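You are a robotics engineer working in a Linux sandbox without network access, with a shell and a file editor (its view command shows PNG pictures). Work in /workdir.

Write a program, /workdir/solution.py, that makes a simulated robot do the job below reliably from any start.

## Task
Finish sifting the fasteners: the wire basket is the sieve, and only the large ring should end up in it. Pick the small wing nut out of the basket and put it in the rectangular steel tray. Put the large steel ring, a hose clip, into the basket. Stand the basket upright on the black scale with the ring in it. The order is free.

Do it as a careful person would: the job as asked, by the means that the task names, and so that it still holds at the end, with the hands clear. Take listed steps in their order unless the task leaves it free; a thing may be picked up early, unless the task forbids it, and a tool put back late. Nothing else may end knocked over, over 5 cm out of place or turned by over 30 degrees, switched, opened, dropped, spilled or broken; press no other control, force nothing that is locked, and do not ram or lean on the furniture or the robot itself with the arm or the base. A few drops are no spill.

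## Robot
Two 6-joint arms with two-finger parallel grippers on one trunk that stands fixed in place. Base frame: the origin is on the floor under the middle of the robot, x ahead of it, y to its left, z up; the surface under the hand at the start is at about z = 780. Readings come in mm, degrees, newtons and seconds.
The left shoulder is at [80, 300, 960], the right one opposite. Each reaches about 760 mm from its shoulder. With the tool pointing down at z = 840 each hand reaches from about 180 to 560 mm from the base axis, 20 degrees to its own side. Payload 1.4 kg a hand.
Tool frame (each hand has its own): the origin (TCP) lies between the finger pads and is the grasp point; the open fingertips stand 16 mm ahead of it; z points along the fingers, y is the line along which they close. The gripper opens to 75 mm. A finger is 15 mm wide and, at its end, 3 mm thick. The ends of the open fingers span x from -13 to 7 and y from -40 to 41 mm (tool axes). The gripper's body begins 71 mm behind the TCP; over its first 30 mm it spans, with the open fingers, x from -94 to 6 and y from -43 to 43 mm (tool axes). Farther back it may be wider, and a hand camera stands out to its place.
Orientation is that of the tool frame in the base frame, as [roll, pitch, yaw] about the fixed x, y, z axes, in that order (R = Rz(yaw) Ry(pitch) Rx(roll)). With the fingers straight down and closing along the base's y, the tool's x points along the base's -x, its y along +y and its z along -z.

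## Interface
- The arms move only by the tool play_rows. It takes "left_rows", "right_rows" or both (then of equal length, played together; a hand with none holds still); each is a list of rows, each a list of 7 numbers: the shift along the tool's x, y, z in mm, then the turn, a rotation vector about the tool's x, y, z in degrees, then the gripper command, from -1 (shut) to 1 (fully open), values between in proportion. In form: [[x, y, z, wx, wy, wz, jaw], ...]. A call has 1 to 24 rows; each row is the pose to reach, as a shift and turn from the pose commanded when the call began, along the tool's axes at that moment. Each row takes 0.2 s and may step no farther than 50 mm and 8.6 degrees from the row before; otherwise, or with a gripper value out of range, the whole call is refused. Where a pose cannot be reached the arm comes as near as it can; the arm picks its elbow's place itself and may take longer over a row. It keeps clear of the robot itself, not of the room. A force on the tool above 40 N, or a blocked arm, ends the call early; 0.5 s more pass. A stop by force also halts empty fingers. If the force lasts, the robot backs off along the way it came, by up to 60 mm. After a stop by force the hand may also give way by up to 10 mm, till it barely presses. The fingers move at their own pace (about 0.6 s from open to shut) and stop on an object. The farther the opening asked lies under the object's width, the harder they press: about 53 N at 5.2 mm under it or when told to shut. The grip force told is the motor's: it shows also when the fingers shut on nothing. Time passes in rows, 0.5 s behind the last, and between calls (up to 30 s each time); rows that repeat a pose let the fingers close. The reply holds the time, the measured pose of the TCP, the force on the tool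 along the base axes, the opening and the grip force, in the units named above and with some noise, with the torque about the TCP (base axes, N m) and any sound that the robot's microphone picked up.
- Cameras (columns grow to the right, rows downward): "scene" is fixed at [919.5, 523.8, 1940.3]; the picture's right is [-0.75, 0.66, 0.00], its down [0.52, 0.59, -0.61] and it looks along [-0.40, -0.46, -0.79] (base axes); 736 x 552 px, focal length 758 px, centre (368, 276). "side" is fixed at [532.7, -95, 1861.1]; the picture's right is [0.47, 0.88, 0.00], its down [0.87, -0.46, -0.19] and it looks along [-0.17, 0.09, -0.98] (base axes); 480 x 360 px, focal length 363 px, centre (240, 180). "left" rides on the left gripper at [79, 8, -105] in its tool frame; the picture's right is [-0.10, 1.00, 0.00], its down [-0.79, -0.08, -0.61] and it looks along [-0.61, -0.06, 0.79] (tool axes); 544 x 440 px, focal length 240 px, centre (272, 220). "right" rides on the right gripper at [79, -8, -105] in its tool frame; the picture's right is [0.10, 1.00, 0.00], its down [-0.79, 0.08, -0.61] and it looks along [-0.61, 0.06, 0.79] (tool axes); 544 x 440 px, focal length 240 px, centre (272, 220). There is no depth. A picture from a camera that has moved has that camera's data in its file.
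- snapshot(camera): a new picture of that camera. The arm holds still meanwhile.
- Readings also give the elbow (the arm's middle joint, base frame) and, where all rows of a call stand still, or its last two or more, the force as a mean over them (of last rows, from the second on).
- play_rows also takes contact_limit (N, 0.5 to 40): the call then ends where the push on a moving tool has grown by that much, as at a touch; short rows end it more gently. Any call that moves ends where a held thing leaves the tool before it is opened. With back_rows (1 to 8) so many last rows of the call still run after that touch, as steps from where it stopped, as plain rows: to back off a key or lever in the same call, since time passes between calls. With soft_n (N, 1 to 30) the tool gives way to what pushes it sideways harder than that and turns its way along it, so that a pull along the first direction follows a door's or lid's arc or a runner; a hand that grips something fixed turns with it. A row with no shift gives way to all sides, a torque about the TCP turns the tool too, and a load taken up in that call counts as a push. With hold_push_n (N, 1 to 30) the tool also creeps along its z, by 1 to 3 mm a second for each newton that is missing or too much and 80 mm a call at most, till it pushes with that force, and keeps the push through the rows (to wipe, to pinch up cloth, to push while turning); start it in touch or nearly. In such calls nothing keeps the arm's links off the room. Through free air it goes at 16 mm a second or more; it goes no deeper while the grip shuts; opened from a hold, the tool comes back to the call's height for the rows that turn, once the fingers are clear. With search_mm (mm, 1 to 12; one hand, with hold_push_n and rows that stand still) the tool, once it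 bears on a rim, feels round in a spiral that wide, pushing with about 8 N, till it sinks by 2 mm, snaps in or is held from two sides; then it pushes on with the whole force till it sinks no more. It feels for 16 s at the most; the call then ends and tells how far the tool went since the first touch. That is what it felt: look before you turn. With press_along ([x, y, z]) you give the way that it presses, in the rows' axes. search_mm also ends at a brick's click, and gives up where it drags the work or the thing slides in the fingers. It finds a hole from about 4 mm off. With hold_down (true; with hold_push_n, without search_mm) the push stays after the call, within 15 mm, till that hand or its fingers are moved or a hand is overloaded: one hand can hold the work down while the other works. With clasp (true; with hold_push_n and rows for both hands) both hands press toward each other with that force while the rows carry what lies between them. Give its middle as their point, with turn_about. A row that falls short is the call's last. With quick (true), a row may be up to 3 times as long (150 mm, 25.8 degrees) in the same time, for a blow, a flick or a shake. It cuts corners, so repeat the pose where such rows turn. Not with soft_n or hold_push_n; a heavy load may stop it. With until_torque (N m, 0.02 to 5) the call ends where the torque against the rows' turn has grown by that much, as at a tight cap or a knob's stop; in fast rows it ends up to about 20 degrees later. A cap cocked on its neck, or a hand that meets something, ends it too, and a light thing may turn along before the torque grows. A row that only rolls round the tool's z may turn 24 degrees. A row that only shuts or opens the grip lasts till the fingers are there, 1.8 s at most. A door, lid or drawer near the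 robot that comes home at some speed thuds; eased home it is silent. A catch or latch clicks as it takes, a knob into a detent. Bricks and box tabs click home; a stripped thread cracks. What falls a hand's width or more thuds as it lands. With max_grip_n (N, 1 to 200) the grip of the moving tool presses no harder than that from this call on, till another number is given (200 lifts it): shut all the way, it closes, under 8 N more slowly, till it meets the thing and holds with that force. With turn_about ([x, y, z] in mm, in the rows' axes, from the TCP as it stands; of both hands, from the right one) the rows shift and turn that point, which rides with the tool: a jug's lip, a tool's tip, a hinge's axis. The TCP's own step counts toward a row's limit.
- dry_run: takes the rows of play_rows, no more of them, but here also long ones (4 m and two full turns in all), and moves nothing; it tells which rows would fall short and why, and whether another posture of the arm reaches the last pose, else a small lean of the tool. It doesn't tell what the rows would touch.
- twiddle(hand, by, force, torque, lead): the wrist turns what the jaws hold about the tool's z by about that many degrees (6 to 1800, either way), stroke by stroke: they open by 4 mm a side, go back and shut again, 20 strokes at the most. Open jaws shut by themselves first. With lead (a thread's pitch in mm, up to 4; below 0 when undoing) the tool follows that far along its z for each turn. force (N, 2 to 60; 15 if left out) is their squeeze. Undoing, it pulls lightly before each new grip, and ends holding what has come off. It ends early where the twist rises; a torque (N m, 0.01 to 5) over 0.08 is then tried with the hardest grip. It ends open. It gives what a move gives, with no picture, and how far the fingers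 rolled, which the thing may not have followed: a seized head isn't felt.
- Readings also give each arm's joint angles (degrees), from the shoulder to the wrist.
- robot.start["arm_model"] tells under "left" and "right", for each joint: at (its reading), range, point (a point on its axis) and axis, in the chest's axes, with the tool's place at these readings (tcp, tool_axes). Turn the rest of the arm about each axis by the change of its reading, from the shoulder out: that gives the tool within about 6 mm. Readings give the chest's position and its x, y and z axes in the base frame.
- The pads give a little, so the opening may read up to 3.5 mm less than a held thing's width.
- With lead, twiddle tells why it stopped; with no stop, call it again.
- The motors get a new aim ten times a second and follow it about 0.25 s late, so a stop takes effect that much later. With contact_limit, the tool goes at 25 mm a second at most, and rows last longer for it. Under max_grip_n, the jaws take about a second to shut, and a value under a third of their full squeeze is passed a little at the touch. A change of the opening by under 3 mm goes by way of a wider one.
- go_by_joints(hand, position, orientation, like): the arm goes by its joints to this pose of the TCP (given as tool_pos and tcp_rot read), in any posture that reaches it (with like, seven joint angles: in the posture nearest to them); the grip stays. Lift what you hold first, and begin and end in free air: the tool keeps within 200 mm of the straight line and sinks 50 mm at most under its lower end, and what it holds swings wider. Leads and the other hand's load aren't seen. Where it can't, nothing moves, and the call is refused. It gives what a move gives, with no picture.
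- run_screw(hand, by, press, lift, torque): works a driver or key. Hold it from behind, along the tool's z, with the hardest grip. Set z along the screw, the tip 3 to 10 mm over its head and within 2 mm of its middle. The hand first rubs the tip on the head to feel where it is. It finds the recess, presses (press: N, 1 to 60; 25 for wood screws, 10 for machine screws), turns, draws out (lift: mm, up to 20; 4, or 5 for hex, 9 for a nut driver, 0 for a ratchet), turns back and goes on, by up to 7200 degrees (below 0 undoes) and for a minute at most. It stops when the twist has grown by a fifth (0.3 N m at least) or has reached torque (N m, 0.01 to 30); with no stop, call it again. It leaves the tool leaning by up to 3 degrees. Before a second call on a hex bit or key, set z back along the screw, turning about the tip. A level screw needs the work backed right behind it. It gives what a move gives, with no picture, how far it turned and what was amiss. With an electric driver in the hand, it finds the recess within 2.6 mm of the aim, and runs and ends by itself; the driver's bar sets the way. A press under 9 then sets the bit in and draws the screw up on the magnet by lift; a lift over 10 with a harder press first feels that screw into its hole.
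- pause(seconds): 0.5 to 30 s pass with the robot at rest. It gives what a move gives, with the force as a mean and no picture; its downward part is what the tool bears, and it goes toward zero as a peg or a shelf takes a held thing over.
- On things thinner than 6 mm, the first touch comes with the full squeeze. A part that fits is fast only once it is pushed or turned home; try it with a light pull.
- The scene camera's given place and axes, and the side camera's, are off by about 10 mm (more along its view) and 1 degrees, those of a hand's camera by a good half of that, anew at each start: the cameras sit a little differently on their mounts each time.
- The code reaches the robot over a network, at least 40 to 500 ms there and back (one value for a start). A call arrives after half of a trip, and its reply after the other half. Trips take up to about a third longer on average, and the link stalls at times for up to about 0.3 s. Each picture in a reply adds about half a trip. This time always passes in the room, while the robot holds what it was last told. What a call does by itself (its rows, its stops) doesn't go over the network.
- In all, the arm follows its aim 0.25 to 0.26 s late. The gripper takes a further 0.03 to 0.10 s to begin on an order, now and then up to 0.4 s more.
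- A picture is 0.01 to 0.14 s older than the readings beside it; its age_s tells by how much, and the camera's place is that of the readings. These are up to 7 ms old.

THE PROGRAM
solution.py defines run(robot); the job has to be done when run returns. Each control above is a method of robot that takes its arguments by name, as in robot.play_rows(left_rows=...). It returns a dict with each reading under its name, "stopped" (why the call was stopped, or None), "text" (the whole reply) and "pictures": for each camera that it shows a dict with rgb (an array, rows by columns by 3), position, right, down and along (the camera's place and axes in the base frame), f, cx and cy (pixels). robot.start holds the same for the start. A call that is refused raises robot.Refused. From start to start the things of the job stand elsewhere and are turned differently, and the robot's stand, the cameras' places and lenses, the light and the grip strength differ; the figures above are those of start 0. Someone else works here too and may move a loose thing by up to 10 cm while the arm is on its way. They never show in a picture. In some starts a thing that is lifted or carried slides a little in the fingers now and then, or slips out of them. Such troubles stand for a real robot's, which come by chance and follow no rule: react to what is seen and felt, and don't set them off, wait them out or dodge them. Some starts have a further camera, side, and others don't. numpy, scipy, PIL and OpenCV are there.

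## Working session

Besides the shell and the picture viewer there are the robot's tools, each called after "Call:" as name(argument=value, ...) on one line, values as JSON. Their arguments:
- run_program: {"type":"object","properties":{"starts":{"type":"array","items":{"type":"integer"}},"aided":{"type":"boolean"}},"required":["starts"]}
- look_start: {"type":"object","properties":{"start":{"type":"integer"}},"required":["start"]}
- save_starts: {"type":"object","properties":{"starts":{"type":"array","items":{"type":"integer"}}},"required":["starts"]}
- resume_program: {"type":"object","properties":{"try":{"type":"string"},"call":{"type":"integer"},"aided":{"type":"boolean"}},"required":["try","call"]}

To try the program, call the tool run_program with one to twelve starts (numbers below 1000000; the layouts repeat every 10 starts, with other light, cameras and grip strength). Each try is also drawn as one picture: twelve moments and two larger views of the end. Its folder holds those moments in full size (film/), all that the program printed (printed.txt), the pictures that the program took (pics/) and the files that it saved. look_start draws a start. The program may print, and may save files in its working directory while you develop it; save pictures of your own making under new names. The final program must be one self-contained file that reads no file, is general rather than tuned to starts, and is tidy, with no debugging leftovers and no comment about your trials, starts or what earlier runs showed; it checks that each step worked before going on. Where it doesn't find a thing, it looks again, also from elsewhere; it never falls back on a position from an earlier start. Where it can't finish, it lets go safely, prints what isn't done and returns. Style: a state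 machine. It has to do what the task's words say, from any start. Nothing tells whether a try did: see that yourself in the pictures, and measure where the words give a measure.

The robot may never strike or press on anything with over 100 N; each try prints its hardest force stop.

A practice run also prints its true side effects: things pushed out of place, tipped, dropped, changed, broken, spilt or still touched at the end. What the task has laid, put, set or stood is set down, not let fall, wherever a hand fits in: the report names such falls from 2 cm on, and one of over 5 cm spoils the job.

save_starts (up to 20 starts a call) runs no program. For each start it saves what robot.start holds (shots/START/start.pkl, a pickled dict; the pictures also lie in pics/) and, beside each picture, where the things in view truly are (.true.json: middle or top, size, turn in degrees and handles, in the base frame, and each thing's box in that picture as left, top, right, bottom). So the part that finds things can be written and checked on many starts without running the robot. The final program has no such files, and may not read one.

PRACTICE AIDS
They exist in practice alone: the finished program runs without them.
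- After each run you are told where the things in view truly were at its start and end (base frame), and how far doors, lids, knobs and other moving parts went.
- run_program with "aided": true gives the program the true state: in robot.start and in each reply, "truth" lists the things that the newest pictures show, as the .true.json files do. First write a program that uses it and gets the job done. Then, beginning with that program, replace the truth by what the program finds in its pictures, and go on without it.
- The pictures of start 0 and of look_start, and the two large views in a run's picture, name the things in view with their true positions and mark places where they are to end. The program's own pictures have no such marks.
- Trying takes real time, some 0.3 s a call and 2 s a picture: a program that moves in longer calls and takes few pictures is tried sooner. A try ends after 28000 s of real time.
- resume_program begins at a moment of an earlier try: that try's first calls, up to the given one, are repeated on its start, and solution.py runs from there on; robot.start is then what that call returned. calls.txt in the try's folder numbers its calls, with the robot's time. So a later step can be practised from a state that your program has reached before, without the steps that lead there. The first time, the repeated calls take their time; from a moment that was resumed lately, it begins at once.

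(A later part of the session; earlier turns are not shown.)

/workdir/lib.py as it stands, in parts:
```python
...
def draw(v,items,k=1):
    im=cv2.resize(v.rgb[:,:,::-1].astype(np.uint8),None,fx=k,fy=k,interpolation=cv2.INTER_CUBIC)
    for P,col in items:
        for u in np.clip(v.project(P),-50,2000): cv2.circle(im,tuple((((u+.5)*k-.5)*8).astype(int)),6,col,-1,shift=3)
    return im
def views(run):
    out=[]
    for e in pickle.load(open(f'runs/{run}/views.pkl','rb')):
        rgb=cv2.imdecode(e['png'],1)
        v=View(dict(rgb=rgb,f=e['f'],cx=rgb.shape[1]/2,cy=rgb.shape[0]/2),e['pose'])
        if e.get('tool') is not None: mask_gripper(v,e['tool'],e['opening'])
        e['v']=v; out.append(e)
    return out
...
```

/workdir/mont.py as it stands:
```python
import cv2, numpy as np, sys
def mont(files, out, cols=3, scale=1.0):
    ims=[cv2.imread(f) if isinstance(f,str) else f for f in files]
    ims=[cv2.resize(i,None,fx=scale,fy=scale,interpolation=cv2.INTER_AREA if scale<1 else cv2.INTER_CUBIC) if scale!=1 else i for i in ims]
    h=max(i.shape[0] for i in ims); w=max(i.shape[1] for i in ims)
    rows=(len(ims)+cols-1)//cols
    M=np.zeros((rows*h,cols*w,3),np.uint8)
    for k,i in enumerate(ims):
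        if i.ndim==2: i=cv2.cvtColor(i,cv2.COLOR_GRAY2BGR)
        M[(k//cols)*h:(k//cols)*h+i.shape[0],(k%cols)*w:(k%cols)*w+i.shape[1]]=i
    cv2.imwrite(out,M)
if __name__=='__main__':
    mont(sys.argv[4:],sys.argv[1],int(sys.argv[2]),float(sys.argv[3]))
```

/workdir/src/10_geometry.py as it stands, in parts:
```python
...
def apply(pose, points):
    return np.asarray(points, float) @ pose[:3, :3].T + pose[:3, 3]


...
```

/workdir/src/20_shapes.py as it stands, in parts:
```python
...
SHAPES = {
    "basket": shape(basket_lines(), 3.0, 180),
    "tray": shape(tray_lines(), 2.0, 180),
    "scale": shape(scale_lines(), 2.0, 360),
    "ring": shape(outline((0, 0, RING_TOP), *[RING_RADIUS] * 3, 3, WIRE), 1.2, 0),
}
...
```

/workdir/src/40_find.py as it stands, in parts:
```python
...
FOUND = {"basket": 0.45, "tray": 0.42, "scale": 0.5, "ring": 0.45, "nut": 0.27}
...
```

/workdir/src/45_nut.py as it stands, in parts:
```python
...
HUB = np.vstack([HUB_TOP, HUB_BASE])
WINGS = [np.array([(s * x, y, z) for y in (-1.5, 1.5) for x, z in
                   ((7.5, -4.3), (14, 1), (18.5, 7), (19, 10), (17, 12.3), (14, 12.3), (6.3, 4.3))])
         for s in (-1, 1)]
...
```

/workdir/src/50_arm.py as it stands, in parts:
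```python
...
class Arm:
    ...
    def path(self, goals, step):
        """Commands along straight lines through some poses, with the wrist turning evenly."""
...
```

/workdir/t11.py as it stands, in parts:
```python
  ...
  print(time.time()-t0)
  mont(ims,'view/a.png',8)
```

```bash
cd /workdir && head -120 runs/009_start0/log.txt | cut -c1-230
```

```text
[0 0s] == survey:None
[0 0s] guesses basket [array([449., -67.])]
[0 0s] guesses tray [array([ 501., -296.]), array([476., 155.]), array([380., -73.])]
[0 0s] guesses scale [array([468., 155.]), array([ 508., -297.])]
[0 0s] guesses ring [array([322., -47.])]
[0 0s] == next_job:None
[0 0s] == inspect:nut
[3 6s] view#0 right [433.7 -93.  950. ] open 75.0
[3 6s]    see basket 0.79 [451. -41. 782.] yaw 91 tilt 2.0 err [1. 9.] tyaw -90.0
[3 6s] learn right [0.8 1.9 0.1] -0.3
[5 8s] view#1 right [464.1 -77.5 907.6] open 75.0
[5 8s]    see basket 0.85 [451.4 -47.4 780.3] yaw 90 tilt 0.4 err [1.4 2.6] tyaw -90.0
[5 8s]    see nut 0.49 [450.8 -48.  799.6] yaw 96 tilt 137.0 err [0.8 2. ] tyaw -90.0
[5 8s]    see tray 0.43 [ 500.3 -268.2  787. ] yaw 10 tilt 0.8 err [-0.7  9.8] tyaw 10.0
[7 16s] view#2 right [ 484.5 -260.5  948.9] open 75.0
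[7 16s]    see tray 0.57 [ 517.8 -268.2  763.9] yaw 10 tilt 0.5 err [16.8  9.8] tyaw 10.0
[7 16s] == approach:nut
[10 25s] view#3 right [454.3 -50.  894.8] open 33.5
[10 25s]    see basket 0.85 [449.6 -43.8 779.3] yaw 91 tilt 0.2 err [-0.4  6.2] tyaw -90.0
[10 25s]    see nut 0.41 [450.  -44.7 793. ] yaw -98 tilt 10.3 err [0.  5.3] tyaw -90.0
[10 25s] == grasp:nut cost 2
[24 41s] lower left 0.6 xy [ 0.2 -0.2] ang 0.9 lean 10 yaw 82 91.5/0.4 77.2/1.4 59.1/1.9 41.1/1.8 32.1/2.5 27.6/1.6 26.4/3.0 26.5/2.5 26.3/4.1 26.2/3.7 26.3/4.4 26.0/5.3 26.1/5.1 25.9/5.8
[25 41s]    truth nut [446.0, -49.0, 798.0] -99.0 3
[25 42s] jaw 0 -> 11.5
[25 42s] == lift:nut
[26 42s]    truth nut [445.0, -50.0, 805.0] -98.0 3
[27 44s] view#4 right [446.1 -47.2 813.5] open 11.5
[27 44s]    see basket 0.83 [452.2 -45.6 780.1] yaw 90 tilt 0.2 err [1.2 4.4] tyaw -90.0
[27 44s] == carry:nut
[28 44s]    truth nut [516.0, -266.0, 858.0] -105.0 3
[28 44s]    truth basket [473.0, -126.0, 811.0] -89.0 0
[29 48s] view#5 right [ 517.4 -267.   864.8] open 11.3
[29 48s]    see tray 0.81 [ 503.5 -283.9  784.7] yaw 10 tilt 0.3 err [ 2.5 -3.9] tyaw 9.0
[30 48s]    truth nut [501.0, -281.0, 871.0] -105.0 3
[31 51s] view#6 right [ 502.  -282.3  877.8] open 11.3
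[31 51s]    see tray 0.85 [ 503.3 -284.9  785.7] yaw 10 tilt 0.4 err [ 2.3 -4.9] tyaw 9.0
[31 51s] == set_down:nut cost 1
[32 51s]    truth nut [504.0, -283.0, 861.0] -105.0 3
[33 52s]    truth nut [504.0, -284.0, 847.0] -105.0 3
[34 54s]    truth nut [502.0, -284.0, 830.0] -105.0 3
[35 55s]    truth nut [503.0, -285.0, 811.0] -105.0 3
[36 56s]    truth nut [502.0, -285.0, 800.0] -105.0 3
[37 58s]    truth nut [503.0, -285.0, 796.0] -105.0 3
[38 60s] lower left 0.5 xy [ 0.7 -0.3] ang 0.6 lean 10 yaw 75 87.3/0.8 74.0/1.2 56.3/1.8 37.5/1.5 26.4/1.1 22.4/1.3 20.7/1.9
[39 61s] jaw 32 -> 32.3
[40 63s] == inspect:nut
[42 67s] view#7 right [ 512.8 -277.1  913.5] open 74.9
[42 67s]    see tray 0.72 [ 497.3 -282.4  789.5] yaw 10 tilt 0.1 err [-3.7 -2.4] tyaw 9.0
[42 67s]    see nut 0.51 [ 501.6 -287.   795.9] yaw 85 tilt 4.5 err [-1.4 -2. ] tyaw -105.0
[42 67s]    see tray 0.72 [ 497.2 -282.5  789.5] yaw 10 tilt 0.1 err [-3.8 -2.5] tyaw 9.0
[42 67s] == next_job:nut
[42 67s] == inspect:ring
[44 73s] view#8 right [341.7 -70.2 945.1] open 74.9
[44 73s]    see ring 0.78 [321.7 -24.4 780. ] yaw -90 tilt 0.0 err [-0.3  9.6] tyaw -12.0
[44 73s]    see basket 0.61 [ 473.1 -118.9  779.6] yaw 92 tilt 0.9 err [0.1 7.1] tyaw -89.0
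[46 76s] view#9 right [ 455.4 -140.7  951.1] open 74.9
[46 76s]    see basket 0.78 [ 475.3 -124.   779.2] yaw 92 tilt 0.2 err [2.3 2. ] tyaw -89.0
[46 76s] == approach:ring
[49 82s] view#10 right [324.1 -23.4 882.9] open 63.8
[49 82s]    see ring 0.86 [320.7 -22.8 780. ] yaw -95 tilt 0.0 err [-1.3 11.2] tyaw -12.0
[49 82s] == grasp:ring cost 5
[50 82s]    truth ring [334.0, -89.0, 786.0] 1.0 0
[51 85s]    truth ring [340.0, -117.0, 786.0] 3.0 0
[60 96s] lower left 0.7 xy [-0.5 -0.7] ang 0.4 lean 10 yaw 85 84.7/1.6 66.7/1.9 48.4/2.1 31.9/2.4 23.1/3.2 19.4/1.8 18.9/2.3 19.0/2.7 18.9/3.8 18.8/4.8 18.6/5.2
[61 97s] jaw 0 -> 0.0
[61 97s] >> grasp: the fingers missed the ring
[61 97s] == recover:ring
[62 100s] jaw 58 -> 57.5
[63 102s] == inspect:ring
[66 109s] view#11 right [337.6 -45.3 945.1] open 74.6
[66 109s]    see ring 0.84 [ 339.9 -107.8  780. ] yaw -75 tilt 0.0 err [-0.1  9.2] tyaw 3.0
[66 109s]    see basket 0.55 [ 474.1 -119.9  779.5] yaw 92 tilt 0.8 err [1.1 6.1] tyaw -89.0
[68 112s] view#12 right [ 456.  -141.6  951.5] open 74.6
[68 112s]    see basket 0.79 [ 475.2 -123.7  779.2] yaw 92 tilt 0.2 err [2.2 2.3] tyaw -89.0
[68 112s] == approach:ring
[71 117s] view#13 right [ 342.4 -106.9  882.8] open 63.6
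[71 117s]    see ring 0.82 [ 338.3 -107.6  780. ] yaw -80 tilt 0.0 err [-1.7  9.4] tyaw 3.0
[71 117s] == grasp:ring cost 6
[78 126s] lower left 0.5 xy [-0.3 -0.1] ang 0.4 lean 10 yaw 100 83.7/1.9 65.2/2.6 48.0/2.8 30.1/2.2 22.6/1.3 19.3/1.5 18.4/2.2
[79 128s] jaw 0 -> 40.5
[79 128s] == lift:ring
[80 128s]    truth ring [335.0, -121.0, 805.0] 3.0 1
[80 129s] == carry:ring
[81 129s]    truth ring [86.0, -145.0, 65.0] -141.0 88
[81 132s] STOP stopped in row 9 (right hand): the held thing left the tool; the commanded pose is now the measured one
[81 132s] >> carry: the right arm stopped: stopped in row 9 (right hand): the held thing left the tool; the commanded pose is now the measured one
[81 132s] == recover:ring
[82 133s] jaw 58 -> 57.5
[82 133s] == inspect:ring
[84 137s] view#14 right [ 380.2 -130.9  950.9] open 74.6
[84 137s]    see basket 0.76 [ 473.2 -122.   778.7] yaw 91 tilt 0.4 err [0.2 4. ] tyaw -89.0
[84 137s]    see ring 0.29 [472.3 -90.7 786.9] yaw 60 tilt 0.0 err [387.3  53.3] tyaw -133.0
[87 142s] view#15 right [ 360.8 -103.9  951.5] open 74.6
[87 142s]    see basket 0.80 [ 472.9 -119.5  777.5] yaw 92 tilt 0.1 err [-0.1  6.5] tyaw -89.0
[87 142s]    see ring 0.34 [454.9 -76.6 785.5] yaw 135 tilt 0.0 err [369.9  67.4] tyaw -134.0
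[89 142s] guesses ring [array([ 385., -238.]), array([ 403., -363.]), array([ 223., -228.])]
[92 149s] view#16 right [ 401.5 -240.4  953.4] open 74.6
[92 149s]    see basket 0.81 [ 471.9 -124.5  778.3] yaw 91 tilt 0.5 err [-1.1  1.5] tyaw -89.0
[92 149s]    see tray 0.67 [ 498.6 -282.4  782. ] yaw 11 tilt 4.3 err [-2.4 -2.4] tyaw 9.0
[92 149s]    see ring 0.28 [ 453.5 -122.   786.3] yaw 95 tilt 0.0 err [368.5  22. ] tyaw -134.0
[94 152s] view#17 right [ 404.7 -354.8  949.2] open 74.6
[94 152s]    see tray 0.84 [ 492.8 -285.5  789.1] yaw 10 tilt 0.8 err [-8.2 -5.5] tyaw 9.0
[94 152s]    see ring 0.30 [ 424.  -359.6  790.9] yaw -25 tilt 0.0 err [ 339.  -215.6] tyaw -134.0
[97 158s] view#18 right [ 237.5 -193.2  947.4] open 74.6
[97 158s]    see ring 0.22 [ 158.4 -177.2  780. ] yaw -15 tilt 0.0 err [ 73.4 -33.2] tyaw -134.0
[100 164s] view#19 right [ 421.1 -215.7  951.4] open 74.6
[100 164s]    see basket 0.79 [ 474.4 -124.3  779.1] yaw 91 tilt 0.4 err [1.4 1.7] tyaw -89.0
[100 164s]    see tray 0.58 [ 500.7 -282.8  783.3] yaw 11 tilt 4.3 err [-0.3 -2.8] tyaw 9.0
[100 164s]    see ring 0.31 [ 454.5 -108.3  786.9] yaw 90 tilt 0.0 err [369.5  35.7] tyaw -134.0
[102 167s] view#20 right [ 318.5 -183.4  950.6] open 74.6
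[102 167s]    see tray 0.58 [ 488.6 -269.1  789.7] yaw 10 tilt 0.7 err [-12.4  10.9] tyaw 9.0
[102 167s]    see ring 0.31 [ 401.3 -225.7  792.1] yaw 50 tilt 0.0 err [316.3 -81.7] tyaw -134.0
[104 171s] view#21 right [384.9   5.4 955.3] open 74.6
[104 171s]    see basket 0.56 [ 474.  -119.8  779. ] yaw 92 tilt 0.3 err [1.  6.2] tyaw -89.0
[104 171s]    see scale 0.54 [468.8 178.6 778.4] yaw -89 tilt 0.6 err [-1.2  8.6] tyaw -90.0
[104 171s]    see ring 0.30 [378.6 107.  796.1] yaw -55 tilt 0.0 err [293.6 251. ] tyaw -133.0
[107 177s] view#22 right [324.8 -19.4 946.7] open 74.6
[107 177s]    see ring 0.21 [427.6 -85.9 780. ] yaw 0 tilt 0.0 err [342.6  58.1] tyaw -134.0
[109 181s] view#23 right [ 506.7 -180.9  953.4] open 74.6
[109 181s]    see basket 0.88 [ 474.9 -126.9  778.4] yaw 91 tilt 0.6 err [ 1.9 -0.9] tyaw -89.0
```

View /workdir/runs/009_start0/film.png

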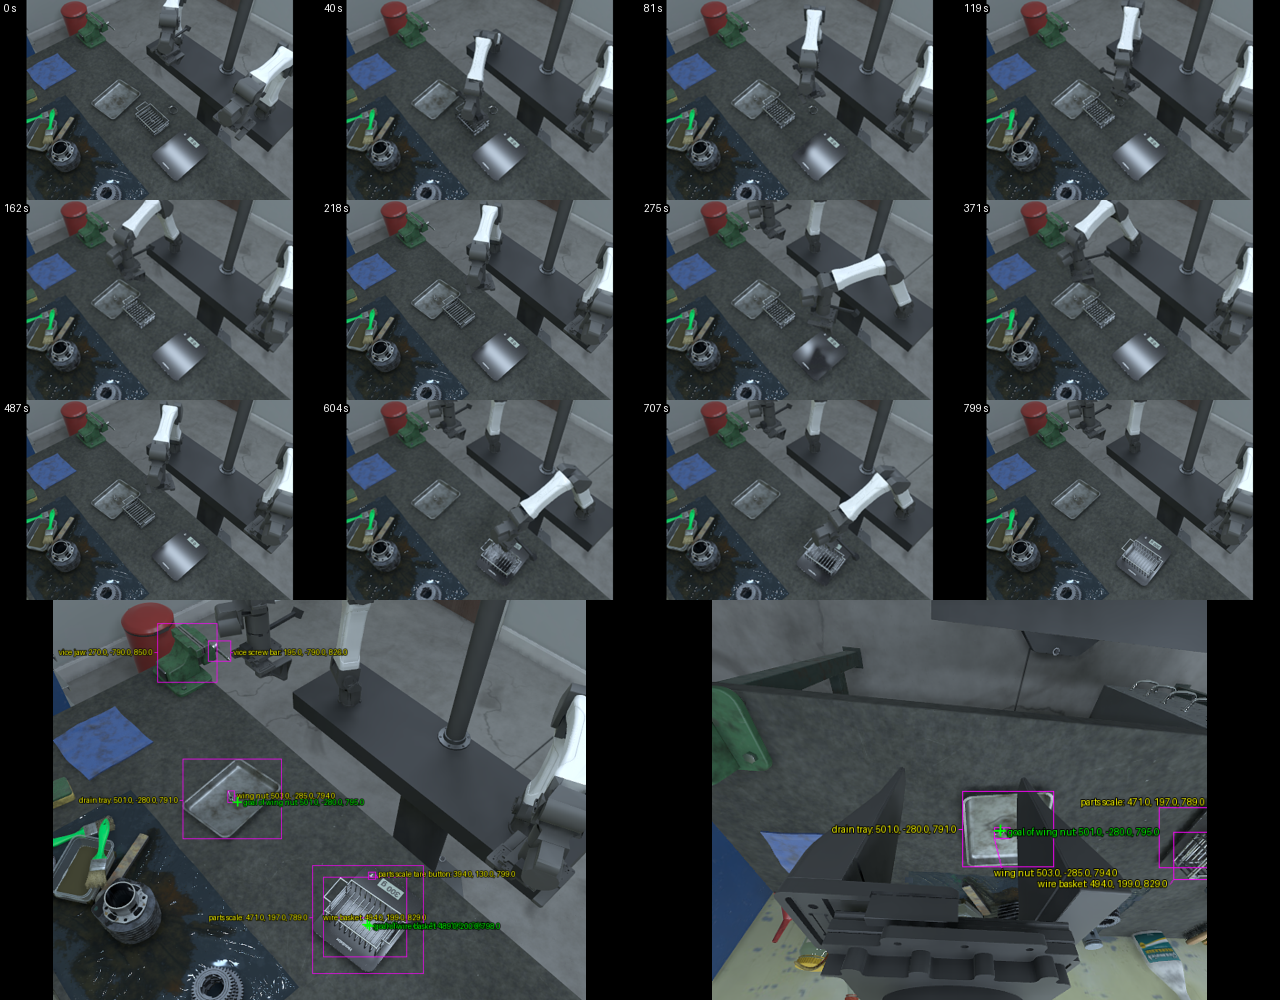

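```bash
cd /workdir && awk '/inspect:basket/{f=1} f' runs/009_start0/log.txt | head -64 | cut -c1-200; sed -n 79,83p runs/009_start0/calls.txt | cut -c1-300
cat > sv.py <<'EOF'
from lib import *
# sv.py run idx...   draws the views with their sightings
V=views(sys.argv[1]); ims=[]
for i in map(int,sys.argv[2:]):
    e=V[i]; it=[]
    for name,p,sc,*_ in e['seen']:
        if p is None: continue
        P=np.vstack([HUB[::2],*WINGS]) if name=='nut' else SHAPES[name].points
        if name=='ring': P=np.vstack([P[::2],[(r,0,10) for r in(32,35,38)]])
        it.append((apply(p,P),(0,255,0) if sc>=FOUND[name] else (0,0,255)))
    e['v'].rgb=255*(e['v'].rgb/255)**.8
    im=draw(e['v'],it)[:340]; cv2.putText(im,f"{i} {e['tag']}",(2,332),0,.5,(0,255,255)); ims.append(im)
import os
if os.path.exists('view/a.png'): os.remove('view/a.png')
mont(ims,'view/a.png',min(3,len(ims)))
EOF
```

```text
[307 545s] == inspect:basket
[310 551s] view#99 right [ 462.7 -149.   951.9] open 74.6
[310 551s]    see basket 0.80 [ 474.1 -122.1  779.2] yaw 92 tilt 0.2 err [1.1 3.9] tyaw -89.0
[310 551s]    see scale 0.50 [466.7 174.2 779.6] yaw -90 tilt 0.6 err [-3.3  4.2] tyaw -90.0
[313 558s] view#100 left [464.2 205.4 939.5] open 75.0
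[313 558s]    see scale 0.57 [472.7 170.  773.9] yaw -90 tilt 0.9 err [2.7 0. ] tyaw -90.0
[313 558s] == approach:basket
[316 564s] view#101 left [ 428.5 -115.4  881. ] open 30.5
[316 564s]    see basket 0.65 [ 475.5 -128.3  781.8] yaw 91 tilt 1.0 err [ 2.5 -2.3] tyaw -89.0
[316 564s] == grasp:basket cost 20
[321 571s] lower left 0.1 xy [-1.  0.] ang 0.4 lean 34 yaw -88 70.2/0.6 65.3/1.8 51.8/2.9 44.8/1.6 40.3/1.1
[322 572s] jaw 0 -> 3.5
[322 572s] == lift:basket
[323 572s]    truth basket [461.0, -115.0, 819.0] -89.0 4
[324 574s] view#102 left [ 418.6 -112.7  832.6] open 3.5
[324 574s]    see basket 0.50 [ 463.5 -109.6  793.4] yaw 92 tilt 5.2 err [2.5 5.4] tyaw -89.0
[324 574s] == carry:basket
[325 574s]    truth basket [487.0, 171.0, 832.0] -92.0 2
[325 574s]    truth scale [471.0, 197.0, 789.0] -81.0 0
[326 579s] view#103 left [441.9 176.8 838.5] open 3.5
[326 579s]    see scale 0.64 [474.4 195.4 779.8] yaw -82 tilt 2.8 err [ 3.4 -1.6] tyaw -81.0
[327 579s]    truth basket [482.0, 198.0, 834.0] -84.0 4
[328 581s] view#104 left [436.9 197.  841.2] open 3.5
[328 581s]    see scale 0.58 [474.5 196.1 778.5] yaw -81 tilt 2.7 err [ 3.5 -0.9] tyaw -81.0
[328 581s] == set_down:basket cost 2
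[329 581s]    truth basket [487.0, 197.0, 833.0] -83.0 4
[330 583s]    truth basket [495.0, 197.0, 832.0] -82.0 3
[331 584s]    truth basket [498.0, 197.0, 832.0] -81.0 2
[332 584s]    truth basket [499.0, 197.0, 829.0] -81.0 0
[333 586s] lower left 3.2 xy [ 5.8 -1.3] ang 1.1 lean 35 yaw -82 60.0/-1.9 58.4/-0.4 56.9/1.0 53.2/2.2 52.8/2.7
[334 588s] jaw 30 -> 29.5
[335 590s] == inspect:basket
[338 595s] view#105 left [470.4 204.5 960.2] open 75.0
[338 595s]    see basket 0.82 [501.9 198.  794.2] yaw 99 tilt 0.6 err [3.9 2. ] tyaw -82.0
[338 595s]    see scale 0.46 [498.9 215.7 775.5] yaw 10 tilt 3.7 err [27.9 18.7] tyaw -81.0
[340 597s] view#106 left [461.  203.4 945.8] open 75.0
[340 597s]    see scale 0.67 [474.6 199.1 773.9] yaw -81 tilt 2.3 err [3.6 2.1] tyaw -81.0
[340 597s] == approach:basket
[342 601s] view#107 left [455.3 194.2 885.7] open 29.7
[342 601s]    see scale 0.71 [474.6 197.5 775.8] yaw -81 tilt 2.1 err [3.6 0.5] tyaw -81.0
[342 601s]    see basket 0.86 [502.  197.7 794.8] yaw 99 tilt 0.6 err [4.  1.7] tyaw -82.0
[342 601s] == grasp:basket cost 9
[348 608s] lower left -0.4 xy [-0.3  0.3] ang 0.5 lean 20 yaw -81 94.0/0.9 80.7/1.8 64.0/2.0 56.5/1.8 53.7/1.9 52.5/0.6
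[349 610s] jaw 0 -> 3.5
[349 610s] == lift:basket
[350 610s]    truth basket [486.0, 199.0, 842.0] -82.0 4
[351 612s] view#108 left [441.4 196.8 849.1] open 3.4
[351 612s]    see basket 0.77 [487.3 200.1 808.3] yaw 98 tilt 3.6 err [1.3 1.1] tyaw -82.0
[351 612s] == carry:basket
[352 612s]    truth basket [481.0, 201.0, 832.0] -82.0 3
[353 614s] view#109 left [436.7 199.3 838.4] open 3.4
[353 614s]    see basket 0.77 [483.3 202.6 797.9] yaw 98 tilt 3.2 err [2.3 1.6] tyaw -82.0
[353 614s]    see scale 0.69 [474.2 197.  776.5] yaw -81 tilt 1.6 err [ 3.2 -0. ] tyaw -81.0
[353 614s] == set_down:basket cost 0
[355 615s]    truth basket [490.0, 200.0, 831.0] -82.0 2
[356 616s]    truth basket [494.0, 199.0, 830.0] -82.0 1
[358 619s] lower left 3.8 xy [ 4.6 -1.7] ang 0.2 lean 20 yaw -81 58.2/-2.2 56.3/-1.0 54.3/-0.2 52.9/1.9 52.4/3.0
[359 621s] jaw 30 -> 30.5
[360 622s] == inspect:basket
[362 627s] view#110 left [468.1 201.9 955.7] open 75.0
[362 627s]    see basket 0.82 [498.8 202.3 794.1] yaw 99 tilt 0.6 err [4.8 3.3] tyaw -81.0
[362 627s]    see scale 0.50 [498.9 219.2 771.4] yaw 10 tilt 4.7 err [27.9 22.2] tyaw -81.0
[364 629s] view#111 left [485.1 249.6 934.8] open 75.0
[364 629s]    see scale 0.53 [541.7 194.8 778.4] yaw -171 tilt 2.6 err [70.7 -2.2] tyaw -81.0
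79 127.5 s play_rows
80 129.1 s play_rows
81 131.6 s play_rows
82 133.3 s play_rows
83 136.9 s play_rows
```

```bash
cd /workdir && python sv.py 009_start0 2 5 10 100 102 103 105 110 111
```

```text
(no output)
```

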